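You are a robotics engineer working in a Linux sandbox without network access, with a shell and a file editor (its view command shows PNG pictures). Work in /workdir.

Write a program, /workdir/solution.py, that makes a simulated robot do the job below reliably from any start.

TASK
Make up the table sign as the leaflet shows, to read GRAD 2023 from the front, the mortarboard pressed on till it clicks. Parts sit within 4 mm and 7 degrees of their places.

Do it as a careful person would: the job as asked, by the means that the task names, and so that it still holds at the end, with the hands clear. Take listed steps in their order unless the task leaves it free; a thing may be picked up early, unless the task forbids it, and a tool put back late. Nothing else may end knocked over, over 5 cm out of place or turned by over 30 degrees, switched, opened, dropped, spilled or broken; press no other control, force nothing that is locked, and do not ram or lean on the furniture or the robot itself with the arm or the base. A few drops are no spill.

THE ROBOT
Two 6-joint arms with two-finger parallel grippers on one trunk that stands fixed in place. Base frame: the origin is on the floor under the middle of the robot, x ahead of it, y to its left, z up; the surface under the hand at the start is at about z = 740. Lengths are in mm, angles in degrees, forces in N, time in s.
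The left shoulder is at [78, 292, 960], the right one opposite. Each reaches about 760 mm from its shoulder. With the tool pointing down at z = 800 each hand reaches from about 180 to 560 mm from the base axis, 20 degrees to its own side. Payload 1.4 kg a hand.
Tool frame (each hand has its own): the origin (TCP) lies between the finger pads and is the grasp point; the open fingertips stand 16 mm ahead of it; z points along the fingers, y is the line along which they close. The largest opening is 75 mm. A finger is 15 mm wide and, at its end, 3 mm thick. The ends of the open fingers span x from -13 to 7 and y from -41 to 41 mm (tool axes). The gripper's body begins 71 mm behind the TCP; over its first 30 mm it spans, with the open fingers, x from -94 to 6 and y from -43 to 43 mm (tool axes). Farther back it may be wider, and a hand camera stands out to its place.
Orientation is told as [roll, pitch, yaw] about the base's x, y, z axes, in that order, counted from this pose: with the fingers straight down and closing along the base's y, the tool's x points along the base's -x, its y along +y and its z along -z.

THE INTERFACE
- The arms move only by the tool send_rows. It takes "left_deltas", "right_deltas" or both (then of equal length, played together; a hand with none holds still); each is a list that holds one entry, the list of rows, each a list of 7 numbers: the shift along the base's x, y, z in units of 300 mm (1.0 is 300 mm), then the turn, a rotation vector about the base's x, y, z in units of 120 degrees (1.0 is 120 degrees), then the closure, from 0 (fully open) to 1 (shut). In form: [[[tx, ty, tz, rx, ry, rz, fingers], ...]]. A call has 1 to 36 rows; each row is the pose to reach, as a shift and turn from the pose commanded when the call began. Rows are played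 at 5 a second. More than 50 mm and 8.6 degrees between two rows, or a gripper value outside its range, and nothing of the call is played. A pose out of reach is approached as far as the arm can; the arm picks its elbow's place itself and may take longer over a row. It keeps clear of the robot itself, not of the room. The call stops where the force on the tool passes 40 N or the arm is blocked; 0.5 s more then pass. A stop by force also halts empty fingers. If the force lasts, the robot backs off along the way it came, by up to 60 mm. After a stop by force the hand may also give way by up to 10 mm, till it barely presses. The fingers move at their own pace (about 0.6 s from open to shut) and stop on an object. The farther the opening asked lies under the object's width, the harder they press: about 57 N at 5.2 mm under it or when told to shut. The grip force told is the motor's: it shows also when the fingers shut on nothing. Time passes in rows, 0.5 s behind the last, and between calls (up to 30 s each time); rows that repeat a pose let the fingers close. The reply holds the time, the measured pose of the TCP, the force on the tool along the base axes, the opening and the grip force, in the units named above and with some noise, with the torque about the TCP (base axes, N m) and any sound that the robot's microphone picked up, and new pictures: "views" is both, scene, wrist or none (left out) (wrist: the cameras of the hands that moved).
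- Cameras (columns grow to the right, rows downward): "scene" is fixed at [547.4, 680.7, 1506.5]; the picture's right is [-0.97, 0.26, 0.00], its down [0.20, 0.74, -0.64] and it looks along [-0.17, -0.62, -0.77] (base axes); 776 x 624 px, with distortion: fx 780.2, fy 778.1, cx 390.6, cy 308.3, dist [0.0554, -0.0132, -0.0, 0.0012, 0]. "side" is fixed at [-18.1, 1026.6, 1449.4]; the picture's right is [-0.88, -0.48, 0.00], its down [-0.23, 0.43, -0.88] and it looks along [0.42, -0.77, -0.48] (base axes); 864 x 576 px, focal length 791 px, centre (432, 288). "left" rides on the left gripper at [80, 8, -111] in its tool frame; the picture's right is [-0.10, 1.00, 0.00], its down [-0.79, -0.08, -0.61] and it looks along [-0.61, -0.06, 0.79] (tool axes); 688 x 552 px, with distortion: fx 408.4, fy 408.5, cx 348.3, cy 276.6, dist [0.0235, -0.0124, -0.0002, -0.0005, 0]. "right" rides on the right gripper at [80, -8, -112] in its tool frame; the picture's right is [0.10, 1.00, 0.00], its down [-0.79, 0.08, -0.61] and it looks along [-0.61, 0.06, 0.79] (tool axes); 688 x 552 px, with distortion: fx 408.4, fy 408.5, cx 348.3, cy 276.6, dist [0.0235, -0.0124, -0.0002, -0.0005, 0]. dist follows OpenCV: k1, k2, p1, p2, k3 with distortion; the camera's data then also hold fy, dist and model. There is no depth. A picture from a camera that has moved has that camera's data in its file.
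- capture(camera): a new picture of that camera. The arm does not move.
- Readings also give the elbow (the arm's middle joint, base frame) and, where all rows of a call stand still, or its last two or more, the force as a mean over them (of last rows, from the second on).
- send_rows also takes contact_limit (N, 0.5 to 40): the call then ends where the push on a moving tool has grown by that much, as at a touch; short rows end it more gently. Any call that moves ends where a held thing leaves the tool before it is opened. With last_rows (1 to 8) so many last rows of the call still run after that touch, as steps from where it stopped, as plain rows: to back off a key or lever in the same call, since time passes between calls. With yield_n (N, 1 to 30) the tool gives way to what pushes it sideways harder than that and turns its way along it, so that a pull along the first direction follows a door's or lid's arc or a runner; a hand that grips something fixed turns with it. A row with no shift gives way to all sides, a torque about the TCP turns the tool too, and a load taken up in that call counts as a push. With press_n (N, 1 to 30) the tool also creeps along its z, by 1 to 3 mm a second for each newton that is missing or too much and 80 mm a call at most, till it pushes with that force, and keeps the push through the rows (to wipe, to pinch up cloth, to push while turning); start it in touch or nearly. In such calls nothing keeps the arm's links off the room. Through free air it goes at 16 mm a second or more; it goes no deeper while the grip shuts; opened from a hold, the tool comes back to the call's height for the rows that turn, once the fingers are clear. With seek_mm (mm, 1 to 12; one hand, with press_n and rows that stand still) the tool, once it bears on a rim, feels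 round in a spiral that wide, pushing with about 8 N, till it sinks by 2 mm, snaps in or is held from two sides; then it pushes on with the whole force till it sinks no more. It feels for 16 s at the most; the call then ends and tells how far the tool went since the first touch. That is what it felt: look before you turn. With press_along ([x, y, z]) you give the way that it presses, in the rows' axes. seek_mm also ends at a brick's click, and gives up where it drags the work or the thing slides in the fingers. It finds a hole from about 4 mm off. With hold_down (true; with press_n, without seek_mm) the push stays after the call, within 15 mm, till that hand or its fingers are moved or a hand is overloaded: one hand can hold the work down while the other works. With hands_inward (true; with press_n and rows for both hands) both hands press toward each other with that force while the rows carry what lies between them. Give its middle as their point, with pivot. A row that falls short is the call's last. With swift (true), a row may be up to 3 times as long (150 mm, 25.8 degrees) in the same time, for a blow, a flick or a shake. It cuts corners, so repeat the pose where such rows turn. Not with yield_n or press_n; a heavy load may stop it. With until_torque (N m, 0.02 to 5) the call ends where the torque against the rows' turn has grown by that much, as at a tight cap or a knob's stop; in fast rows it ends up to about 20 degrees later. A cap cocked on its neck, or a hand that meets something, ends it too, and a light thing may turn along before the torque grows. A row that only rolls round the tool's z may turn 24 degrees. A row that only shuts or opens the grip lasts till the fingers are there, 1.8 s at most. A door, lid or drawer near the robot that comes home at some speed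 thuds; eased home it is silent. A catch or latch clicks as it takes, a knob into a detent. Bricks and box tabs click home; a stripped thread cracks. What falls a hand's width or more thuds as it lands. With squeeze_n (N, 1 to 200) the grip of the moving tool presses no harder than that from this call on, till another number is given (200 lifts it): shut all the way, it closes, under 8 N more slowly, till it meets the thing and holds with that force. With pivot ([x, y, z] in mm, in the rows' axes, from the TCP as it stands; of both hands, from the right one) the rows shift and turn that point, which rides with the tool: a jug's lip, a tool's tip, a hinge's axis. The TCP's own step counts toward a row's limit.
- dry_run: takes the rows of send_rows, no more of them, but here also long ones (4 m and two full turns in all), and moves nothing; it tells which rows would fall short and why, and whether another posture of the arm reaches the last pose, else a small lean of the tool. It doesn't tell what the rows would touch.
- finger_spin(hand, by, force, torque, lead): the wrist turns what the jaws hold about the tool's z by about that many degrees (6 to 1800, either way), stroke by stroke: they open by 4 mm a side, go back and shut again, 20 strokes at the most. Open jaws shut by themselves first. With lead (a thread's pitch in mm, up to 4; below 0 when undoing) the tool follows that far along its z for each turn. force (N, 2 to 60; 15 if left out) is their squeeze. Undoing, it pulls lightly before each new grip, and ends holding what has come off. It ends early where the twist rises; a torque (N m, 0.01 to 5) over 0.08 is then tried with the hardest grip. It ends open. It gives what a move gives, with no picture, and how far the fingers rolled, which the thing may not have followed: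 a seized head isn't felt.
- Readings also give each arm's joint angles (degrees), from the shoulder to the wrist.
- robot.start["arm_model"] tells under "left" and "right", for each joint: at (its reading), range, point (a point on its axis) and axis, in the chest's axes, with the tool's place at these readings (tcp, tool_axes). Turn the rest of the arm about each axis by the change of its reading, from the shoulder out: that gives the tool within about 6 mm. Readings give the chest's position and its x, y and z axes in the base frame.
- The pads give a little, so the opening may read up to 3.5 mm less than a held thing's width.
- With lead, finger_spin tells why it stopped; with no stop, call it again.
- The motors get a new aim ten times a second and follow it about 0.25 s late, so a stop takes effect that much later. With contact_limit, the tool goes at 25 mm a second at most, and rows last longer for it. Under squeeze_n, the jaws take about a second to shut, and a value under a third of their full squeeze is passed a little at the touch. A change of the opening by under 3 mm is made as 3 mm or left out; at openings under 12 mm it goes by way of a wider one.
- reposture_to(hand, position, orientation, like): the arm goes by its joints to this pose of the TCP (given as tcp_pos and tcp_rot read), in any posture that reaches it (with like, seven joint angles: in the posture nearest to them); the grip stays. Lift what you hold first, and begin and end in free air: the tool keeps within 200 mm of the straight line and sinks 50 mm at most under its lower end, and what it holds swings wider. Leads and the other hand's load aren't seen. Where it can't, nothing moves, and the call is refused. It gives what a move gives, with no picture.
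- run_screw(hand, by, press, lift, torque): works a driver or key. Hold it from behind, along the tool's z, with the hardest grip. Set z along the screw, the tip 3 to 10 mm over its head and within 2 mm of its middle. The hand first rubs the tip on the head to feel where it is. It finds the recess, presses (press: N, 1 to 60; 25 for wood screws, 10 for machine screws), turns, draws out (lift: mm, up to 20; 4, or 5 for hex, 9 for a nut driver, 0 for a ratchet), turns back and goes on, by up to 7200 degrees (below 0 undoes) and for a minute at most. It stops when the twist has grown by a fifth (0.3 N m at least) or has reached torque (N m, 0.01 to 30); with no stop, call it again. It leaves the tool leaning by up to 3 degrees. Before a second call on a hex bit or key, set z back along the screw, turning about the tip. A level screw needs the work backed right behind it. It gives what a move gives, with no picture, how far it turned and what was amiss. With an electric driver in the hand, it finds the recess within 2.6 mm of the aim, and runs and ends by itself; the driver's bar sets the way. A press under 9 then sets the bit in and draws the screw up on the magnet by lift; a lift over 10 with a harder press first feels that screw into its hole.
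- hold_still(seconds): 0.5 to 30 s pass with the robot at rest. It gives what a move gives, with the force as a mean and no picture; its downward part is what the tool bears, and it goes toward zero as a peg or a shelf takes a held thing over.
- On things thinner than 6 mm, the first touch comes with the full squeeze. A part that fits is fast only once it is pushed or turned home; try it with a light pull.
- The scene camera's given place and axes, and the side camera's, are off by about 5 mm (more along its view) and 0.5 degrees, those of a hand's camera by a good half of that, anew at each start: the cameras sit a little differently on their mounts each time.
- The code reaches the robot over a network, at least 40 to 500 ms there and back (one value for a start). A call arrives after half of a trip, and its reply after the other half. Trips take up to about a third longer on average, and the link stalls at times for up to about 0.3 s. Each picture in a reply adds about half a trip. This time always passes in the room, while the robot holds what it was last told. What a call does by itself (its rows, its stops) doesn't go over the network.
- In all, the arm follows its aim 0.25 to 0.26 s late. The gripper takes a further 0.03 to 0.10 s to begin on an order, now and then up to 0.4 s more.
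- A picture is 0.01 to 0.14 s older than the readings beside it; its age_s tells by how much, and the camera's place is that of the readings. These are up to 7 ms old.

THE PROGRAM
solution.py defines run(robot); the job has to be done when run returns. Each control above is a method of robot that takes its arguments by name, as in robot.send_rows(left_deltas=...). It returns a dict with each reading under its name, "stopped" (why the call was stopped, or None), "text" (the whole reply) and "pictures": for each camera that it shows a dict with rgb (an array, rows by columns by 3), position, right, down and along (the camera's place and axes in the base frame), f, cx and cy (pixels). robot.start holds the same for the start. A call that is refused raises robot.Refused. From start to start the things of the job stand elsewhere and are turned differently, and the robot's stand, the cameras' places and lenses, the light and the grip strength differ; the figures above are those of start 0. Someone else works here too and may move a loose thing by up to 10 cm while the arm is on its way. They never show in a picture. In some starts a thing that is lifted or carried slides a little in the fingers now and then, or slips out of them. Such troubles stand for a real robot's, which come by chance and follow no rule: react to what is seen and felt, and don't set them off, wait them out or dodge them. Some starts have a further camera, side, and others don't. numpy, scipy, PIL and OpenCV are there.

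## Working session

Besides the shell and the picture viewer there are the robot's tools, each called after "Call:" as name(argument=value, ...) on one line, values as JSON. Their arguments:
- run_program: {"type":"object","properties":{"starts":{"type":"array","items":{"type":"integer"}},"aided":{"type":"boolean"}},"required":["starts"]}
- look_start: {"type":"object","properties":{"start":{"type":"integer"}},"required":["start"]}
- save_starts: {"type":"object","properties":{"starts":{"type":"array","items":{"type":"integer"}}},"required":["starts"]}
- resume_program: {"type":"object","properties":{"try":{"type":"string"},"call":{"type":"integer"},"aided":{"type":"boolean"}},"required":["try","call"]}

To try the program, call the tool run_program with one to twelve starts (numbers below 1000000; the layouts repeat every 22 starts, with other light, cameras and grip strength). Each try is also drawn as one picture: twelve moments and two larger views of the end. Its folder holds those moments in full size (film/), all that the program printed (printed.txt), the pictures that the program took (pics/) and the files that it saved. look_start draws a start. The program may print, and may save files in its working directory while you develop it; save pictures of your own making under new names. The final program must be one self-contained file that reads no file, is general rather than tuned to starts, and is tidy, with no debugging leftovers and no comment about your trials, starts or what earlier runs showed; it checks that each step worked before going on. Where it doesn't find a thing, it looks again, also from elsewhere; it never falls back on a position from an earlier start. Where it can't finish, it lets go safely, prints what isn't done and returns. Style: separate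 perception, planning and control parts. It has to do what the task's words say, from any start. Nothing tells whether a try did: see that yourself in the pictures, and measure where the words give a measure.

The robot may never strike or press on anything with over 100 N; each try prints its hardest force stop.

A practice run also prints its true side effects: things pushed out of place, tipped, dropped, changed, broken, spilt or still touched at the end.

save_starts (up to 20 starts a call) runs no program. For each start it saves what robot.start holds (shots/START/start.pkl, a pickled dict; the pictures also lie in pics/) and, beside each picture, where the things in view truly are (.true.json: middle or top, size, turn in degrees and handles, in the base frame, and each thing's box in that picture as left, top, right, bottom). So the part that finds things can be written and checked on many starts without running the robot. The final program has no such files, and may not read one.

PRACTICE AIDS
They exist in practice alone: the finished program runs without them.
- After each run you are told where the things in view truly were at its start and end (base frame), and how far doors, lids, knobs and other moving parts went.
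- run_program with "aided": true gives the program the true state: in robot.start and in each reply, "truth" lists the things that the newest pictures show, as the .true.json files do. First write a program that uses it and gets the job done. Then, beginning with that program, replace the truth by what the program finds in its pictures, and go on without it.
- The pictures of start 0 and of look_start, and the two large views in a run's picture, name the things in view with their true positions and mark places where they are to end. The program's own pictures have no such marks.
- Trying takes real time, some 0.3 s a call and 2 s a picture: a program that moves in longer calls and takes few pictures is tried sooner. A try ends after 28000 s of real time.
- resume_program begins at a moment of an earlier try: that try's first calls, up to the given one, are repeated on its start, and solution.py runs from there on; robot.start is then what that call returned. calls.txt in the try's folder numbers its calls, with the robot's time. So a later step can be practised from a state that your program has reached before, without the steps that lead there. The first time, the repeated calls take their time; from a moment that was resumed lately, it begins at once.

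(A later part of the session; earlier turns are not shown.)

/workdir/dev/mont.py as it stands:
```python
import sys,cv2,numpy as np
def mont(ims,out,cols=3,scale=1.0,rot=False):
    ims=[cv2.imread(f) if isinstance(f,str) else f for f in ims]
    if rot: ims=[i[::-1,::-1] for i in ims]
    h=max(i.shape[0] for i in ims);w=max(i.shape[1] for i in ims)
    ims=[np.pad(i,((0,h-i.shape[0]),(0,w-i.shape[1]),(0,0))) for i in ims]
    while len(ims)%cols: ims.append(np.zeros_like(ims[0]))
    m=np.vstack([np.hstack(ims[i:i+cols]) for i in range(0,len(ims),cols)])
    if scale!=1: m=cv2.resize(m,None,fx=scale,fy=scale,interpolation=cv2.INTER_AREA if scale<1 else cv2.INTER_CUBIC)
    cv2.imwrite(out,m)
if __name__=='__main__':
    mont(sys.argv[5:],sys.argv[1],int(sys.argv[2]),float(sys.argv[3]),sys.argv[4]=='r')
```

```bash
cd /workdir; cat src/c_robot.py src/d_vision.py
```

```text
# ======================================================================================
# Models: the arms and their grippers
# ======================================================================================

DOWN = pose(np.diag([-1.0, 1.0, -1.0]))
FULL_OPENING = 75.0
JOINT_RANGE = np.array([(-148, 173), (-88, 118), (2, 175), (-88, 88), (2, 178), (-118, 118)], float)
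UPPER_ARM, FOREARM, WRIST_LINK = 264.0, (245.0, 0.0, 60.0), 74.0
WRIST_TO_TOOL = np.array([44.0, 0.0, 166.3])

# A finger from its root to its tip: z, its thickness there, and the x of its back edge.
FINGER = np.array([(-66, 25, -94), (-53, 25, -94), (-40, 19.5, -60), (-28, 14.3, -42),
                   (-12, 7.4, -30), (3.5, 4.7, -19), (16, 2.5, -7)], float)
FINGER_FRONT = 7.0
PALM = ((-94, -43, -101), (6, 43, -66))
# The gripper's motor, the camera's stalk and the camera: two ends and a radius each.
GRIPPER_RODS = [((-44, 0, -110), (-44, 0, -166), 32), ((-20, 0, -125), (85, 0, -122), 10),
                ((87, -8, -120), (87, 8, -120), 17)]
LINK_RADII = (45, 40, 46)


def link_frames(hand, q):
    """The poses of shoulder, elbow, forearm's end, wrist and tool at these joint angles."""
    s = side_of(hand)
    q = np.moveaxis(np.asarray(q, float), -1, 0)
    shoulder = shift(60, 300 * s, 960) @ rot_z(-s * q[0]) @ shift(20) @ rot_y(q[1])
    elbow = shoulder @ shift(z=UPPER_ARM) @ rot_y(q[2] - 90)
    end = elbow @ shift(*FOREARM) @ rot_y(q[3] - 90)
    wrist = end @ shift(z=-WRIST_LINK) @ rot_x(s * (q[4] - 90)) @ rot_z(s * q[5]) @ DOWN
    return np.stack([shoulder, elbow, end, wrist, wrist @ shift(*WRIST_TO_TOOL)])


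def tool_pose(hand, q):
    return link_frames(hand, q)[-1]


def joint_angles(hand, T):
    """The joint angles, elbow up, for a tool pose or a stack of them; NaN where out of reach."""
    s = side_of(hand)
    wrist = T[..., :3, 3] - T[..., :3, :3] @ WRIST_TO_TOOL - (60, 300 * s, 960)
    swing = np.arctan2(wrist[..., 1], wrist[..., 0]) / RAD
    M = rot_z(-swing) @ T @ DOWN
    pitch = np.arctan2(M[..., 0, 2], M[..., 2, 2])
    out = np.hypot(wrist[..., 0], wrist[..., 1]) - 20 + WRIST_LINK * np.sin(pitch)
    up = wrist[..., 2] + WRIST_LINK * np.cos(pitch)
    fore = np.linalg.norm(FOREARM)
    cosine = (out ** 2 + up ** 2 - UPPER_ARM ** 2 - fore ** 2) / (2 * UPPER_ARM * fore)
    bend = np.arccos(np.where(abs(cosine) <= 1, cosine, np.nan))
    lean = np.arctan2(out, up) - np.arctan2(fore * np.sin(bend), UPPER_ARM + fore * cosine)
    elbow = bend + np.arctan2(FOREARM[2], FOREARM[0])
    return np.stack([-s * swing, lean / RAD, elbow / RAD, wrap((pitch - lean - elbow) / RAD + 180),
                     90 - s * np.arcsin(np.clip(M[..., 1, 2], -1, 1)) / RAD,
                     s * np.arctan2(M[..., 1, 0], M[..., 1, 1]) / RAD], -1)


def joint_room(q):
    """How many degrees the joints are from their limits and from a straight elbow."""
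    room = np.minimum(q - JOINT_RANGE[:, 0], JOINT_RANGE[:, 1] - q)
    room[..., 2] = np.minimum(room[..., 2], (q[..., 2] - 20) / 2)
    room[..., 4] -= 15
    return np.nan_to_num(room.min(-1), nan=-90.0)


def tool_jacobian(hand, q):
    """The tool's step for one degree of each joint."""
    poses = tool_pose(hand, q + np.vstack([np.zeros(6), 0.01 * np.eye(6)]))
    return np.stack([difference(T, poses[0]) for T in poses[1:]], 1) / 0.01


def gravity_levers(hand, q):
    """How far the gripper's weight rises with each joint, in units of 200 mm a radian."""
    moved = np.asarray(q)[..., None, :] + np.vstack([np.zeros(6), np.eye(6)])
    height = (tool_pose(hand, moved) @ (-40, 0, -110, 1))[..., 2]
    return (height[..., 1:] - height[..., :1]) / RAD / 200


def gripper_shape(opening):
    def distance(points):
        x, y, z = np.moveaxis(points, -1, 0)
        out = abs(y) - opening / 2
        thickness, back = (np.interp(z, FINGER[:, 0], FINGER[:, i]) for i in (1, 2))
        gaps = np.stack([np.maximum(-out, 0.92 * (out - thickness)),
                         np.maximum(x - FINGER_FRONT, 0.7 * (back - x)),
                         np.maximum(z - FINGER[-1, 0], FINGER[0, 0] - z)], -1)
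        fingers = np.linalg.norm(np.maximum(gaps, 0), axis=-1) + np.minimum(gaps.max(-1), 0)
        return np.minimum.reduce([fingers, box_distance(points, *PALM)]
                                 + [rod_distance(points, *rod) for rod in GRIPPER_RODS])

    return Shape((-94, -63, -200), (105, 63, 16), distance)


@functools.lru_cache(None)
def gripper_balls(opening):
    """Balls that cover a gripper, as rows of centre and radius; the fingers' come first."""
    balls = []
    for z in (16, 10, 3.5, -4, -12, -20, -28, -40, -53, -66):
        thickness, back = (np.interp(z, FINGER[:, 0], FINGER[:, i]) for i in (1, 2))
        for x in lattice([back], [FINGER_FRONT], 12 if z > -30 else 25)[:, 0]:
            balls += [(x, sign * (opening / 2 + out), z, 0)
                      for sign in (-1, 1) for out in (0, thickness)]
    balls += [(*point, 3) for point in shell(*PALM, 35)]
    for start, end, radius in GRIPPER_RODS:
        count = int(np.linalg.norm(np.subtract(end, start)) / radius) + 2
        balls += [(*point, radius) for point in np.linspace(start, end, count)]
    return np.array(balls, float)


def finger_outline(hand, opening):
    """The straight pieces of the fingers' outline as their own camera sees it."""
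    half, front = opening / 2, 6.6
    lines = []
    for sign, root in ((-1, [(25.1, -53.4), (25.1, -61.5)]), (1, [(21.6, -46)])):
        outer = [(front, sign * (half + out), z) for out, z in [(2.5, 16), (7.4, -11.7)] + root]
        inner = [(x, sign * (half + 0.7), z) for x, z in ((-6.5, 17.3), (-19, 3.5), (-38.6, -28))]
        lines += list(zip(outer, outer[1:])) + list(zip(inner, inner[1:]))
    lines.append(((front - 2, -half - 25.1, -61.5), (front - 25, -half - 25.1, -61.5)))
    lines.append(((front, half - 30, -63.4), (front, half - 12, -63.4)))
    return np.array(lines) * (1, side_of(hand), 1)


def gripper_screens(hand, opening):
    """Sets of points whose convex hulls hide what the gripper hides from its own camera."""
    half = opening / 2
    screens = [shell((-94, -46, -85), (8, 46, -67), 20),
               shell((-30, half - 38, -72), (7, half + 26, -63), 20)]
    for sign in (-1, 1):
        for pair in zip(FINGER, FINGER[1:]):
            screens.append([(x, sign * (half + out), z) for z, thickness, back in pair
                            for x in (FINGER_FRONT, back) for out in (0, thickness)])
    return [np.array(screen) * (1, side_of(hand), 1) for screen in screens]


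class Arm:
    """An arm's last readings, and what is known of the way they differ from the truth."""

    def __init__(self, hand):
        self.hand = hand
        self.offsets = np.zeros(6)
        self.flex = np.array([0, -0.22, -0.07, -0.7, -1.05, 0])
        self.base = shift(450, 0, TABLE_Z)
        self.wander = np.zeros(6)
        self.play = np.zeros(6)
        self.q = self.read = self.opening = self.force = None

    def take(self, reply):
        turned = Rotation.from_euler("xyz", reply[self.hand + "_tcp_rot"], degrees=True)
        self.read = pose(turned.as_matrix(), reply[self.hand + "_tcp_pos"]) @ DOWN
        told = np.delete(reply[self.hand + "_joint angles"], 2)
        exact = joint_angles(self.hand, self.read)
        self.q = exact if np.all(abs(exact - told) < 1) else told
        self.opening = reply[self.hand + "_width"]
        self.force = np.array(reply[self.hand + "_force"])

    @property
    def stand(self):
        return self.base @ shift(-450, 0, -TABLE_Z)

    def slack(self, q):
        return self.offsets + self.flex * gravity_levers(self.hand, q)

    def frames(self, q):
        """The true link frames at these joint readings."""
        return self.stand @ link_frames(self.hand, q + self.slack(q))

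    def angles(self, T):
        """The joint readings at which the tool truly has this pose, or these poses."""
        q = joint_angles(self.hand, inverse(self.stand) @ T)
        return q - self.slack(q - self.offsets)

    @property
    def pose(self):
        """The true pose of the tool now."""
        true = self.stand @ tool_pose(self.hand, self.q + self.slack(self.q) + self.play)
        return nudged(true @ inverse(tool_pose(self.hand, self.q)) @ self.read, self.wander)

    def bodies(self, q=None):
        """The gripper and the links as shapes with their poses, now or at other readings."""
        frames = self.frames(self.q if q is None else q)
        joints = frames[:4, :3, 3]

        def distance(points):
            return np.minimum.reduce([rod_distance(points, a, b, radius) for a, b, radius
                                      in zip(joints, joints[1:], LINK_RADII)])

        return [(gripper_shape(self.opening), self.pose if q is None else frames[-1]),
                (Shape(joints.min(0) - 46, joints.max(0) + 46, distance), np.eye(4))]


# ======================================================================================
# Perception: fitting shapes to a picture
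# ======================================================================================

# Brightness and yellowness of each paint against the table, in natural logarithms.
TONES = np.array([(0.05, 1.3), (0.5, 0.05), (-0.7, -0.55), (-0.8, 0.05)], np.float32)
SHADE = 0.5
FEWEST_SAMPLES = 25

Fit = collections.namedtuple("Fit", "pose information gradient score")
Outline = collections.namedtuple("Outline", "points tangents outward")


class Picture:
    """A camera's picture. Points that go with it are given in that camera's frame."""

    def __init__(self, camera, data):
        self.camera = camera
        self.rgb = np.asarray(data["rgb"])
        self.height, self.width = self.rgb.shape[:2]
        self.focal = np.array([data["f"], data.get("fy", data["f"])])
        self.centre = np.array([data["cx"], data["cy"]])
        self.lens = np.asarray(data.get("dist", np.zeros(5)), float)
        u, _, vt = np.linalg.svd(np.c_[data["right"], data["down"], data["along"]])
        self.told = pose(u @ vt, data["position"])
        self.screen = np.zeros((self.height, self.width), np.uint8)

    def gradients(self):
        """The structure tensor of the colours, against the brightness round about."""
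        image = cv2.GaussianBlur(self.rgb.astype(np.float32), (0, 0), 0.7)
        dx, dy = (cv2.Scharr(image, -1, *axis, scale=1 / 32) for axis in ((1, 0), (0, 1)))
        mean = np.full((1, 3), 1 / 3, np.float32)
        level = (cv2.GaussianBlur(cv2.transform(image, mean), (0, 0), 4.0) + 30.0) ** 2
        return np.dstack([cv2.transform(part, mean) / level for part in (dx * dx, dx * dy, dy * dy)])

    def tones(self):
        """Brightness and yellowness against the picture's greys, at halving resolutions."""
        image = self.rgb.astype(np.float32) + 12
        bright, yellow = np.log(image.mean(2)), 1.3 * np.log(image[..., 0] / image[..., 2])
        grey = (abs(yellow) < 0.3) & (bright > np.log(75)) & (self.screen == 0)
        levels = [np.dstack([tone - np.median(tone[grey] if grey.any() else tone)
                             for tone in (bright, yellow)])]
        for _ in range(3):
            levels.append(cv2.pyrDown(levels[-1]))
        return levels

    def project(self, points):
        xy = points[..., :2] / np.maximum(points[..., 2:], 1.0)
        x, y = xy[..., 0], xy[..., 1]
        r2 = np.minimum(x * x + y * y, 2.0)
        k1, k2, p1, p2, k3 = self.lens
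        radial = 1 + r2 * (k1 + r2 * (k2 + r2 * k3))
        bent = np.stack([x * radial + 2 * p1 * x * y + p2 * (r2 + 2 * x * x),
                         y * radial + p1 * (r2 + 2 * y * y) + 2 * p2 * x * y], -1)
        return bent * self.focal + self.centre

    def shows(self, points):
        """Which points lie in the picture and aren't screened by the camera's own gripper."""
        pixels = self.project(points)
        size = np.array([self.width, self.height])
        inside = (points[..., 2] > 30) & ((pixels > 3) & (pixels < size - 4)).all(-1)
        cells = np.where(inside[..., None], pixels, 0).astype(int)
        return inside & (self.screen[cells[..., 1], cells[..., 0]] == 0)

    def hide(self, hulls):
        for points in hulls:
            corners = np.round(self.project(points)).astype(np.int32)
            cv2.fillConvexPoly(self.screen, cv2.convexHull(corners), 1)
        self.screen = cv2.dilate(self.screen, np.ones((7, 7), np.uint8))

    def tones_at(self, points, grain):
        """The tones at a 2-D array of points, smoothed to about that many mm."""
        pixels_per_grain = grain * self.focal[0] / max(np.median(points[..., 2]), 50.0)
        level = int(np.clip(np.log2(pixels_per_grain), 0, 3))
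        return sample(self.tones[level], self.project(points) / 2 ** level)


def sample(image, pixels, method=cv2.INTER_LINEAR):
    return cv2.remap(image, pixels.astype(np.float32), None, method,
                     borderMode=cv2.BORDER_REPLICATE)


def hidden(points, bodies, margin):
    """Which points lie behind one of the bodies, given as shapes with their poses."""
    result = np.zeros(len(points), bool)
    for shape, T in bodies:
        back = inverse(T)
        starts = apply(back, points)
        length = np.linalg.norm(points, axis=1)
        rays = (back[:3, 3] - starts) / length[:, None]
        middle = ((shape.centre - starts) * rays).sum(1)
        miss = ((starts + middle[:, None] * rays - shape.centre) ** 2).sum(1)
        half = np.sqrt(np.maximum((shape.radius + 2) ** 2 - miss, 0))
        way, end = np.maximum(middle - half, 1.5), np.minimum(middle + half, length - 25)
        live = np.flatnonzero((way < end) & ~result)
        for count in range(45):
            if not len(live):
                break
            gap = shape.distance(starts[live] + way[live, None] * rays[live]) - margin
            result[live[gap < 0]] = True
            way[live] += np.maximum(gap, 1.0 + 0.15 * count)
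            live = live[(gap >= 0) & (way[live] < end[live])]
    return result


def along_lines(picture, lines, T, spacing):
    """Points spread over lines a few pixels apart, with the line that each lies on."""
    ends = picture.project(apply(T, lines))
    length = np.minimum(np.linalg.norm(ends[:, 1] - ends[:, 0], axis=1), 1200)
    counts = np.round(length / max(spacing, length.sum() / 2500)).astype(int)
    index = np.repeat(np.arange(len(lines)), counts)
    share = (np.arange(len(index)) - (np.cumsum(counts) - counts)[index] + 0.5) / counts[index]
    spans = lines[index, 1] - lines[index, 0]
    return lines[index, 0] + share[:, None] * spans, unit(spans), index


def visible_outline(picture, shape, T, screens):
    """Samples of those edges of a shape that the picture should show."""
    points, tangents, index = along_lines(picture, shape.edges[:, :6].reshape(-1, 2, 3), T, 3.0)
    edges = shape.edges[index]
    first, second, kind, rounding = edges[:, 6:9], edges[:, 9:12], edges[:, 12], edges[:, 13:]
    view = unit(inverse(T)[:3, 3] - points)
    facing = np.stack([(first * view).sum(1), (second * view).sum(1)]) > 0
    inner, rim = facing.all(0), facing.any(0) & ~facing.all(0)
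    keep = np.select([kind == FOLD, kind == SMOOTH], [inner, rim], inner | rim)
    keep &= picture.shows(apply(T, points))
    seen = apply(T, points[keep])
    keep[keep] = ~(hidden(seen, [(shape, T)], -0.3) | hidden(seen, screens, 1.5))

    bisector, outward = unit(first + second), unit(np.cross(tangents, view))
    outward *= np.sign((outward * bisector).sum(1, keepdims=True)) * rim[:, None]
    axis = (first + second) / np.maximum(1 + (first * second).sum(1, keepdims=True), 0.3)
    points = points + rounding * (np.where(rim[:, None], outward, bisector) - axis)
    return Outline(points[keep], tangents[keep], outward[keep])


def project_outline(picture, outline, T):
    """The samples' pixels, their normals, and how far a step of the shape moves them that way."""
    points = apply(T, outline.points)
    pixels = picture.project(points)
    ahead = picture.project(points + 0.5 * outline.tangents @ T[:3, :3].T)
    normals = unit(ahead - pixels)[:, ::-1] * (1, -1)
    slope = np.c_[normals, -(normals * points[:, :2]).sum(1) / points[:, 2]]
    slope *= picture.focal[0] / points[:, 2:]
    return pixels, normals, np.c_[slope, np.cross(points - T[:3, 3], slope) * RAD]


def edge_strength(picture, pixels, normals, offsets):
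    """The picture's gradient across and along each sample, at offsets along its normal."""
    tensor = sample(picture.gradients, pixels[:, None] + offsets[:, None] * normals[:, None],
                    cv2.INTER_CUBIC)
    nx, ny = normals[:, :1], normals[:, 1:]
    across = tensor[..., 0] * nx * nx + 2 * tensor[..., 1] * nx * ny + tensor[..., 2] * ny * ny
    along = tensor[..., 0] + tensor[..., 2] - across
    return np.sqrt(np.maximum(across, 0)), np.sqrt(np.maximum(along, 0))


def nearest_edges(picture, pixels, normals, window):
    """For each sample, the offset of the likeliest edge within a window, and a weight for it."""
    offsets = np.arange(-window - 0.5, window + 0.51, 0.5)
    across, along = edge_strength(picture, pixels, normals, offsets)
    middle = across[:, 1:-1]
    peaks = ((middle > across[:, :-2]) & (middle >= across[:, 2:])
             & (middle > 2.5 * along[:, 1:-1]) & (middle > 0.012))
    merit = peaks * np.sqrt(middle) * np.exp(-0.5 * (offsets[1:-1] / (0.6 * window)) ** 2)
    best = merit.argmax(1) + 1
    before, peak, after = (across[np.arange(len(best)), best + i] for i in (-1, 0, 1))
    found = merit.max(1) > 0
    fine = 0.25 * (before - after) / np.minimum(before - 2 * peak + after, -1e-9)
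    return np.where(found, offsets[best] + fine, 0), found * peak / (peak + 0.03)


def pixel_spread(picture, outline, T, covariance):
    """How many pixels the samples may lie off, as a standard deviation."""
    slopes = project_outline(picture, outline, T)[2]
    return np.sqrt(np.percentile(((slopes @ covariance) * slopes).sum(1), 90))


def rough_fit(picture, outline, T, covariance, random):
    """The pose, among many drawn round T, at which most samples fall on edges."""
    few = Outline(*(part[::len(part) // 150 + 1] for part in outline))
    for _ in range(4):
        spread = pixel_spread(picture, few, T, covariance)
        if spread < 1.0:
            break
        window = int(min(3 * spread + 3, 60))
        pixels, normals, slopes = project_outline(picture, few, T)
        across, along = edge_strength(picture, pixels, normals, np.arange(-window, window + 1.0))
        merit = np.maximum(across - 1.5 * along, 0)
        blur = max(0.7, window / 16)
        merit = ndimage.gaussian_filter1d(
            ndimage.maximum_filter1d(merit / (merit + 0.03), int(1.5 * blur), axis=1), blur, axis=1)
        merit[:, [0, -1]] = merit.mean()
        mean, scatter = np.zeros(6), covariance
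        for _ in range(5):
            steps = mean + random.standard_normal((1200, 6)) @ np.linalg.cholesky(scatter).T
            cells = np.clip(np.round(steps @ slopes.T) + window, 0, 2 * window).astype(int)
            best = steps[np.argsort(-merit[np.arange(len(merit)), cells].sum(1))[:30]]
            mean, scatter = best.mean(0), 1.3 * np.cov(best.T) + 1e-4 * covariance
        T, covariance = nudged(T, best[0]), covariance / 9
    return T


def fine_fit(picture, outline, T, prior, covariance):
    """The least-squares fit of the samples to the picture's edges, near a prior pose."""
    stiffness = np.zeros((7, 7))
    stiffness[:6, :6], stiffness[6, 6] = np.linalg.inv(covariance), 1 / 0.25 ** 2
    noise = 0.25 ** 2 * max(1.0, len(outline.points) / 40)
    for window in (3.0, 2.0, 2.0, 1.5, 1.5):
        pixels, normals, slopes = project_outline(picture, outline, T)
        swell = np.sign((slopes[:, :3] * (outline.outward @ T[:3, :3].T)).sum(1))
        slopes = np.c_[slopes, swell]
        offsets, weights = nearest_edges(picture, pixels, normals, window)
        weights = weights / (1 + (offsets / (0.35 * window)) ** 2) / noise
        information, gradient = slopes.T @ (slopes * weights[:, None]), slopes.T @ (offsets * weights)
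        step = np.linalg.solve(information + stiffness,
                               gradient + stiffness @ np.r_[difference(prior, T), 0])
        T = nudged(T, step[:6])
    score = np.mean((weights > 0) & (abs(offsets - slopes @ step) < 0.8))
    gradient = gradient - information[:, :6] @ step[:6]
    share = information[:6, 6] / (information[6, 6] + stiffness[6, 6])
    return Fit(T, information[:6, :6] - np.outer(share, information[6, :6]),
               gradient[:6] - share * gradient[6], score)


def fit_shape(picture, shape, T, covariance, screens, random):
    """The best fit of a shape near a pose, or None where too little of it is in view."""
    outline = visible_outline(picture, shape, T, screens)
    if len(outline.points) < FEWEST_SAMPLES:
        return None
    start = rough_fit(picture, outline, T, covariance, random)
    if pixel_spread(picture, outline, T, np.diag(difference(start, T) ** 2)) > 2:
        outline = visible_outline(picture, shape, start, screens)
        if len(outline.points) < FEWEST_SAMPLES:
            return None
    return fine_fit(picture, outline, start, T, covariance)


def fit_fingers(picture, opening, T, covariance, random):
    points, tangents, _ = along_lines(picture, finger_outline(picture.camera, opening), T, 4.0)
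    keep = picture.shows(apply(T, points))
    outline = Outline(points[keep], tangents[keep], 0 * points[keep])
    fits = [fine_fit(picture, outline, rough_fit(picture, outline, T, covariance, random), T,
                     covariance) for _ in range(3)]
    return max(fits, key=lambda fit: fit.score)


class Patch:
    """The picture round a point, seen straight on at a fixed scale, to match shapes against."""

    def __init__(self, picture, centre, radius, grain, up, screens):
        along = unit(centre)
        right = unit(np.cross(Y, along))
        self.axes = np.c_[right, np.cross(along, right), along]
        self.centre, self.grain, self.up = centre, grain, up
        self.half = int(radius / grain) + 5
        ticks = np.arange(-self.half, self.half + 1) * grain
        points = centre + np.stack(np.meshgrid(ticks, ticks), -1) @ self.axes[:, :2].T
        self.shown = picture.shows(points)
        self.shown[self.shown] = ~hidden(points[self.shown], screens, 1.0)
        self.tones = picture.tones_at(points, grain)
        if self.shown.any():
            plain = self.shown & (abs(self.tones) < 0.35).all(-1)
            self.tones[~self.shown] = np.median(self.tones[plain if plain.any() else self.shown], 0)

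    def draw(self, shape, turned):
        """The shape as it would look here, and the pixel of its middle."""
        points, normals = shape.surface
        R = self.axes.T @ turned[:3, :3]
        depth = np.linalg.norm(self.centre)
        placed = (points - shape.centre) @ R.T + depth * Z
        front = np.flatnonzero(((normals @ R.T) * placed).sum(1) < 0)
        front = front[np.argsort(-placed[front, 2])]
        cells = np.round(placed[front, :2] * depth / placed[front, 2:] / self.grain).astype(int)
        cells = np.clip(cells, 4 - self.half, self.half - 4)
        middle = 3 - cells.min(0)
        cells += middle
        tones = TONES[shape.paints[front]]
        tones[:, 0] -= SHADE * (1 - np.clip(normals[front] @ turned[:3, :3].T @ self.up, 0, 1))
        drawing = np.zeros((*(cells.max(0)[::-1] + 4), 2), np.float32)
        drawing[cells[:, 1], cells[:, 0]] = tones
        return cv2.GaussianBlur(drawing, (0, 0), 0.6), middle

    def match(self, shape, turned):
        """How like the shape the patch is at best, and the shape's middle there."""
        drawing, middle = self.draw(shape, turned)
        likeness = cv2.matchTemplate(self.tones, drawing, cv2.TM_CCOEFF_NORMED)
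        _, best, _, corner = cv2.minMaxLoc(likeness)
        return best, self.centre + self.axes[:, :2] @ (corner + middle - self.half) * self.grain
```

```bash
cd /workdir; cat src/e_world.py dev/lib.py
```

```text
# ======================================================================================
# Perception: where everything is
# ======================================================================================

# Standard deviations of a pose's step: shifts along x, y, z and turns about them.
ON_TABLE = (20, 20, 0.15, 0.1, 0.1, 20)
NUDGED = (2, 2, 0.01, 0.01, 0.01, 2)
ANY_WAY = (5, 5, 5, 6, 6, 6)
WANDER = (0.7, 0.7, 0.7, 0.18, 0.18, 0.18)
FIT_FLOOR = (0.08, 0.08, 0.25, 0.08, 0.08, 0.05)

TABLE_AREA = ((130, -690), (820, 690))
GOOD_FIT, GOOD_LIKENESS = 0.55, 0.6


def variances(deviations):
    return np.diag(np.square(deviations, dtype=float))


class Frame:
    """A camera or a thing: a pose that is known against a parent, or against the base."""

    def __init__(self, parent=None, local=None):
        self.parent, self.local = parent, local

    @property
    def pose(self):
        return self.local if self.parent is None else self.parent.pose @ self.local


class Thing(Frame):
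    def __init__(self, kind):
        super().__init__()
        self.kind, self.shape = kind, shape_of(kind)
        self.colour = {"plinth": NAVY, "cap": BLACK}.get(kind, GOLD if kind.isalpha() else WHITE)
        self.handled = False
        self.misses = 0

    @property
    def known(self):
        return self.local is not None and (self.parent is None or isinstance(self.parent, Arm)
                                           or self.parent.known)

    @property
    def middle(self):
        return apply(self.pose, self.shape.centre)


class Estimator:
    """A Kalman filter over poses and over the arms' errors, six numbers to a block."""

    def __init__(self):
        self.blocks = {}
        self.covariance = np.zeros((0, 0))

    def add(self, owner, name, deviations):
        size = len(self.covariance)
        self.blocks[owner, name] = slice(size, size + 6)
        self.covariance = np.pad(self.covariance, (0, 6))
        self.loosen(owner, name, variances(deviations))

    def loosen(self, owner, name, covariance, keep=1.0):
        """Keeps that share of what is known of a block, and adds to its uncertainty."""
        block = self.blocks[owner, name]
        self.covariance[block] *= keep
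        self.covariance[:, block] *= keep
        self.covariance[block, block] += covariance

    def jacobian(self, frame):
        """How a frame's pose in the base depends on the blocks."""
        J = np.zeros((6, len(self.covariance)))
        if isinstance(frame, Arm):
            joints = tool_jacobian(frame.hand, frame.q)
            J[:, self.blocks[frame, "offsets"]] = joints
            J[:, self.blocks[frame, "flex"]] = joints * gravity_levers(frame.hand, frame.q)
            J[:, self.blocks[frame, "base"]] = lever(frame.read[:3, 3] - frame.base[:3, 3])
            J[:, self.blocks[frame, "wander"]] = np.eye(6)
        elif frame.parent is None:
            J[:, self.blocks[frame, "local"]] = np.eye(6)
        else:
            parent = frame.parent.pose
            J = lever(parent[:3, :3] @ frame.local[:3, 3]) @ self.jacobian(frame.parent)
            J[:, self.blocks[frame, "local"]] = in_axes(parent)
        return J

    def relative(self, frame, viewer):
        """A frame's pose in the viewer's frame, and how that depends on the blocks."""
        seen, eye = frame.pose, viewer.pose
        J = self.jacobian(frame) - lever(seen[:3, 3] - eye[:3, 3]) @ self.jacobian(viewer)
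        return inverse(eye) @ seen, in_axes(eye).T @ J

    def predict(self, frame, viewer):
        T, J = self.relative(frame, viewer)
        return T, J @ self.covariance @ J.T + 1e-6 * np.eye(6)

    @staticmethod
    def _softened(fit):
        soften = np.linalg.inv(np.eye(6) + fit.information @ variances(FIT_FLOOR))
        return soften @ fit.information, soften @ fit.gradient

    def surprise(self, frame, viewer, fit):
        """The squared Mahalanobis distance between a fit and what was expected."""
        T, expected = self.predict(frame, viewer)
        H, gradient = self._softened(fit)
        pull = H @ difference(fit.pose, T) + gradient
        return pull @ np.linalg.solve(H @ expected @ H + H + 1e-4 * np.eye(6), pull)

    def absorb(self, frame, viewer, fit):
        H, gradient = self._softened(fit)
        total = np.zeros(len(self.covariance))
        for _ in range(2):
            T, J = self.relative(frame, viewer)
            spread = self.covariance @ J.T
            gain = spread @ np.linalg.inv(np.eye(6) + H @ J @ spread)
            step = gain @ (H @ (difference(fit.pose, T) + J @ total) + gradient) - total
            total += step
            for (owner, name), block in self.blocks.items():
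                value = getattr(owner, name)
                if value is not None and step[block].any():
                    setattr(owner, name,
                            nudged(value, step[block]) if value.ndim == 2 else value + step[block])
        self.covariance -= gain @ H @ spread.T
        self.covariance = (self.covariance + self.covariance.T) / 2


class World:
    """The arms, cameras and things, kept up to date from readings and pictures."""

    def __init__(self, start):
        self.random = np.random.default_rng(0)
        self.filter = Estimator()
        self.arms = {hand: Arm(hand) for hand in HANDS}
        for arm in self.arms.values():
            arm.take(start)
            self.filter.add(arm, "offsets", (1.0, 0.8, 0.8, 1.8, 1.8, 1.8))
            self.filter.add(arm, "flex", (0.01, 0.1, 0.1, 0.2, 0.25, 0.1))
            self.filter.add(arm, "base", (5, 5, 4, 0.5, 0.5, 0.5))
            self.filter.add(arm, "wander", WANDER)
        self.plinth = Thing("plinth")
        self.parts = [Thing(kind) for kind, _ in SEATS]
        self.things = [self.plinth] + self.parts
        for thing in self.things:
            self.filter.add(thing, "local", ON_TABLE)
        self.leaflet = Thing("leaflet")
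        self.cameras = {}
        for name, data in start["pictures"].items():
            self._add_camera(Picture(name, data))

    def _add_camera(self, picture):
        arm = self.arms.get(picture.camera)
        camera = self.cameras[picture.camera] = Frame(arm, picture.told)
        if arm is None:
            self.filter.add(camera, "local", (7, 7, 7, 0.5, 0.5, 0.5))
            return
        camera.local = inverse(arm.read) @ picture.told
        self.filter.add(camera, "local", (3.5, 2.5, 3.5, 0.25, 0.25, 0.25))
        fit = fit_fingers(picture, arm.opening, *self.filter.predict(arm, camera), self.random)
        if fit.score > GOOD_FIT:
            self.filter.absorb(arm, camera, fit)

    def take(self, reply):
        """Takes in the arms' readings; what was learnt of an arm's small errors fades as it moves."""
        for arm in self.arms.values():
            before = arm.q
            arm.take(reply)
            keep = np.exp(-abs(arm.q - before).max() / 25 - 0.01)
            arm.wander = arm.wander * keep
            self.filter.loosen(arm, "wander", (1 - keep ** 2) * variances(WANDER), keep)

    def put(self, thing, parent, local, deviations):
        """Gives a thing a new pose; the deviations are in its parent's axes."""
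        thing.parent, thing.local, thing.misses = parent, local, 0
        self.filter.loosen(thing, "local", variances(deviations), keep=0.0)

    def lose(self, thing):
        thing.parent = thing.local = None

    def bodies(self, without=()):
        """The shapes and poses of the things whose place is known."""
        return [(thing.shape, thing.pose) for thing in self.things + [self.leaflet]
                if thing.known and thing not in without]

    # ----- Following things from picture to picture

    def develop(self, camera, data):
        picture = Picture(camera, data)
        if camera in HANDS:
            tool = inverse(self.cameras[camera].local)
            picture.hide([apply(tool, points)
                          for points in gripper_screens(camera, self.arms[camera].opening)])
        return picture

    def _screens(self, picture, without=()):
        """What may hide things from the camera, in its frame."""
        bodies = self.bodies(without) + [body for hand, arm in self.arms.items()
                                         if hand != picture.camera for body in arm.bodies()]
        back = inverse(self.cameras[picture.camera].pose)
        return [(shape, back @ T) for shape, T in bodies]

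    def share_in_view(self, picture, thing):
        """How much of the side that a thing turns to the camera is in plain view."""
        T = inverse(self.cameras[picture.camera].pose) @ thing.pose
        points, normals = (part[::len(part) // 150] for part in thing.shape.surface)
        points = apply(T, points)
        points = points[((normals @ T[:3, :3].T) * points).sum(1) < 0]
        shown = points[picture.shows(points)]
        return np.sum(~hidden(shown, self._screens(picture, [thing]), 1.0)) / max(len(points), 1)

    def follow(self, picture, first=()):
        """Fits the known things near their places: True where seen, False where missing."""
        seen = {}
        for thing in dict.fromkeys([*first, *self.things]):
            share = self.share_in_view(picture, thing) if thing.known else 0
            if share > (0.12 if thing in first or thing is self.plinth else 0.5):
                if self._refit(picture, thing, persist=thing in first):
                    seen[thing], thing.misses = True, 0
                elif share > 0.5:
                    seen[thing] = False
                    thing.misses += 1
        return seen

    def _stir(self, thing):
        """How a thing may have been nudged or have slid, in its parent's axes."""
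        if thing.parent is self.plinth:
            return variances((0.5, 0.5, 2.5, 1.5, 1.5, 1.5))
        if thing.parent is not None:
            return variances((2.5, 0.2, 2.5, 0.5, 5, 0.5))
        return variances(NUDGED if lies_flat(thing) else ANY_WAY)

    def _refit(self, picture, thing, persist):
        camera = self.cameras[picture.camera]
        screens = self._screens(picture, [thing])
        T, covariance = self.filter.predict(thing, camera)
        axes = in_axes(inverse(camera.pose) @ (thing.parent.pose if thing.parent else np.eye(4)))
        stir = self._stir(thing)
        fits = []
        for widen in (0.1, 1, 4, 9) if persist else (0.1, 1):
            loose = covariance + widen * axes @ stir @ axes.T
            fit = fit_shape(picture, thing.shape, T, loose, screens, self.random)
            if fit is None:
                break
            fits.append(fit)
            if fit.score > 0.75:
                break
        fit = max(fits, key=lambda fit: fit.score, default=None)
        if fit is None or fit.score < GOOD_FIT:
            return False
        for _ in range(3):
            if self.filter.surprise(thing, camera, fit) < 30:
                break
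            self.filter.loosen(thing, "local", stir)
            stir = 4 * stir
        self.filter.absorb(thing, camera, fit)
        return True

    # ----- Searching for things

    def search(self, picture):
        """Looks all over the table for the things whose place isn't known."""
        for colour in (NAVY, GOLD, WHITE, BLACK):
            group = [thing for thing in self.things if thing.colour == colour]
            for spot in self._spots(picture, colour) if any(t.local is None for t in group) else ():
                wanted = [thing for thing in group if thing.local is None]
                if not wanted or any(shape.distance(apply(inverse(T), spot[None]))[0] < 5
                                     for shape, T in self.bodies()):
                    continue
                kind, fit, flat = self.identify(picture, spot, group, wanted)
                thing = next((thing for thing in wanted if thing.kind == kind), None)
                if thing is not None:
                    self._enter(picture, thing, fit, flat)

    def _enter(self, picture, thing, fit, flat):
        camera = self.cameras[picture.camera]
        T = camera.pose @ fit.pose
        if flat:
            self.put(thing, None, laid_flat(thing.shape, T), ON_TABLE)
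        else:
            self.put(thing, None, T, (20, 20, 8, 15, 15, 20))
        self.filter.absorb(thing, camera, fit)

    def _spots(self, picture, colour):
        """Places on the table where the picture shows unexplained patches of a colour."""
        eye = self.cameras[picture.camera].pose
        step = 6
        xs, ys = (np.arange(low, high, step) for low, high in zip(*TABLE_AREA))
        table = np.stack(np.meshgrid(xs, ys, [TABLE_Z + 1], indexing="ij"), -1)[:, :, 0]
        points = apply(inverse(eye), table)
        free = picture.shows(points)
        free[free] = ~hidden(points[free], self._screens(picture), 3.0)
        bright, yellow = np.moveaxis(picture.tones_at(points, 3.0), -1, 0)
        plain = free & (abs(bright) < 0.5) & (abs(yellow) < 0.2)
        bright = bright - (ndimage.gaussian_filter(bright * plain, 10)
                           / (ndimage.gaussian_filter(1.0 * plain, 10) + 0.01))
        likely, width, least, height = {
            NAVY: ((yellow < -0.22) & (bright < -0.3), 7, 0.3, 50),
            GOLD: (yellow > 0.4, 3, 0.2, 12),
            WHITE: ((bright > 0.2) & (abs(yellow) < 0.3), 2.5, 0.1, 15),
            BLACK: ((bright < -0.5) & (abs(yellow) < 0.22), 3, 0.4, 18)}[colour]
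        density = ndimage.gaussian_filter(1.0 * (likely & free), width)
        peaks = (density == ndimage.maximum_filter(density, int(3 * width))) & (density > least)
        spots = table[peaks][np.argsort(-density[peaks])]
        spots += (eye[:3, 3] - spots) * height / (eye[2, 3] - TABLE_Z)
        return spots[:14]

    def identify(self, picture, spot, group, wanted, without=()):
        """Which kind of the group lies at a spot, with its fit and whether it lies flat."""
        camera = self.cameras[picture.camera]
        back = inverse(camera.pose)
        screens = self._screens(picture, without)
        first = group[0].shape
        patch = Patch(picture, apply(back, spot), 1.6 * first.radius, first.grain, back[:3, 2],
                      screens)
        tumbled = {thing.kind for thing in wanted if thing.handled}
        matches = []
        for kind in dict.fromkeys(thing.kind for thing in group):
            shape = shape_of(kind)
            for rest in shape.rests if kind in tumbled else shape.rests[:1]:
                turns = rot_z(np.arange(0, 360, 12)) @ rest
                tried = [(*patch.match(shape, back @ turned), turned) for turned in turns]
                tried.sort(key=lambda match: -match[0])
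                matches += [(*match, kind) for match in tried[:2]]
        matches.sort(key=lambda match: -match[0])
        best = (0, None, None, False)
        for likeness, middle, turned, kind in matches[:4]:
            if likeness < max(GOOD_LIKENESS - 0.15, matches[0][0] - 0.12):
                break
            shape = shape_of(kind)
            ray = apply(camera.pose, middle) - camera.pose[:3, 3]
            height = apply(shape.resting(turned), shape.centre)[2]
            middle = camera.pose[:3, 3] + ray * (height - camera.pose[2, 3]) / ray[2]
            for flat in (True, False) if kind in tumbled else (True,):
                fit = self._fit_new(picture, shape, shape.resting(turned, *middle[:2]), flat, screens)
                if fit is None or fit.score < GOOD_FIT:
                    continue
                likeness = patch.match(shape, fit.pose)[0]
                merit = likeness + 0.5 * fit.score - 0.05 * (not flat)
                if likeness > GOOD_LIKENESS and merit > best[0]:
                    best = (merit, kind, fit, flat)
        return best[1:]

    def _fit_new(self, picture, shape, T, flat, screens):
        camera = self.cameras[picture.camera]
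        eye = camera.pose
        middle = apply(T, shape.centre)
        J = lever(middle - eye[:3, 3]) @ self.filter.jacobian(camera)
        # The match has fixed the middle on a ray: what the camera's error leaves open is the
        # depth along that ray and the lean.
        error = J @ self.filter.covariance @ J.T
        ray = unit(middle - eye[:3, 3])
        slide = np.diag([0.0, 0, 0, 1, 1, 0])
        slide[:3, 2] = ray / ray[2]
        reach = 1.5 * shape.grain
        covariance = slide @ error @ slide.T + variances(
            (reach, reach, 0.2, 0.2, 0.2, 5) if flat else (reach, reach, 6, 12, 12, 6))
        axes = in_axes(eye).T @ lever(T[:3, 3] - middle)
        return fit_shape(picture, shape, inverse(eye) @ T, axes @ covariance @ axes.T, screens,
                         self.random)

    def find_leaflet(self, pictures):
        """Places the leaflet where its pale margin stands out best from what lies round it."""
        sides = [((0, -200), (0, 200), (-1, 0)), ((297, -200), (297, 200), (1, 0)),
                 ((10, -210), (287, -210), (0, -1)), ((10, 210), (287, 210), (0, 1))]
        rim = np.vstack([np.linspace(a, b, 12) for a, b, _ in sides])
        outward = np.repeat([normal for _, _, normal in sides], 12, axis=0)

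        def contrast(places, gap):
            T = rot_z(places[:, 2]) @ rot_y(30)
            T[:, :3, 3] = np.c_[places[:, :2], np.full(len(places), TABLE_Z)]
            sheets = [np.c_[np.zeros(len(rim)), (rim + sign * gap * outward)[:, ::-1]]
                      for sign in (-1, 1)]
            total = np.zeros(len(places))
            for picture in pictures:
                back = inverse(self.cameras[picture.camera].pose) @ T
                inner, outer = (apply(back, sheet) for sheet in sheets)
                step = (picture.tones_at(inner, gap) - picture.tones_at(outer, gap)).sum(-1)
                total += (np.clip(step, -0.2, 0.4) * picture.shows(inner) * picture.shows(outer)).sum(1)
            return total

        places = lattice((560, -320, -24), (800, 320, 24), 12)
        for gap in (14, 8, 5):
            merit = contrast(places, gap)
            best = places[np.argsort(-merit)[:12]]
            places = (best[:, None] + lattice((-1, -1, -1), (1, 1, 1), 0.5) * (0.7 * gap, 0.7 * gap,
                                                                               0.4 * gap)).reshape(-1, 3)
        if merit.max() > 6:
            self.leaflet.local = shift(*best[0, :2], TABLE_Z) @ rot_z(best[0, 2])


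def nearest_rest(shape, T):
    """The way of resting that a pose is nearest to, and the angle from it."""
    cosines = [rest[2, :3] @ T[2, :3] for rest in shape.rests]
    return shape.rests[np.argmax(cosines)], np.arccos(min(max(cosines), 1.0)) / RAD


def laid_flat(shape, T):
    """The resting pose on the table that is nearest to a pose."""
    rest, _ = nearest_rest(shape, T)
    spin = T[:3, :3] @ rest[:3, :3].T
    angle = heading((spin[0, 0] + spin[1, 1], spin[1, 0] - spin[0, 1]))
    return shape.resting(rot_z(angle) @ rest, *apply(T, shape.centre)[:2])


def lies_flat(thing):
    distance, angle = apart(thing.pose, laid_flat(thing.shape, thing.pose))
    return distance < 2 and angle < 2
import glob as _g,os as _o
_o.environ.setdefault('OPENBLAS_NUM_THREADS','1')
for _f in sorted(_g.glob('/workdir/src/*.py')): exec(compile(open(_f).read(),_f,'exec'))
import sys,pickle,json,time
sys.path.insert(0,'/workdir/dev')
from mont import mont
np.set_printoptions(precision=2,suppress=True,linewidth=220)
KIND={'sign plinth':'plinth','mortarboard':'cap','g-shaped letter':'G','r-shaped letter':'R','a-shaped letter':'A','d-shaped letter':'D','two-shaped numeral':'2','zero-shaped numeral':'0','three-shaped numeral':'3'}
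def true_things(s):
    out={}
    for f in _g.glob(f'/workdir/shots/{s}/pics/*.true.json'):
        for t in json.load(open(f))['things']:
            if t['name'] not in KIND: continue
            k=KIND[t['name']];sh=shape_of(k);x,y=t['centre'][:2];T=sh.resting(rot_z(t['yaw'])@sh.rests[0],x,y)
            if k=='cap': T=T@shift(0,2,0)
            out[k,x,y]=(k,T)
    return list(out.values())
def draw(world,pic,scale=1.5,gamma=0.7,seen=None):
    im=(255*(pic.rgb[...,::-1]/255.)**gamma).astype(np.uint8);im[pic.screen>0,2]//=2
    im=cv2.resize(im,None,fx=scale,fy=scale,interpolation=cv2.INTER_CUBIC)
    back=inverse(world.cameras[pic.camera].pose)
    def dot(p,c): cv2.circle(im,tuple(np.round(((p+0.5)*scale-0.5)*16).astype(int)),10,c,-1,cv2.LINE_AA,4)
    for t in world.things:
        if not t.known: continue
        T=back@t.pose;o=visible_outline(pic,t.shape,T,world._screens(pic,[t]))
        if len(o.points)==0: continue
        px,n,_=project_outline(pic,o,T);off,w=nearest_edges(pic,px,n,1.5)
        for p,ok in zip(px,(w>0)&(abs(off)<0.8)): dot(p,(0,255,0) if ok else (0,0,255))
    if world.leaflet.known:
        P=apply(back@world.leaflet.pose@rot_y(30),shell((0,-210,0),(0,210,297),6));P=P[pic.shows(P)]
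        L=apply(inverse(back@world.leaflet.pose@rot_y(30)),P);P=P[(abs(L[:,1])>209)|(L[:,2]<1)|(L[:,2]>296)]
        for p in pic.project(P): dot(p,(255,0,255))
    return im
```

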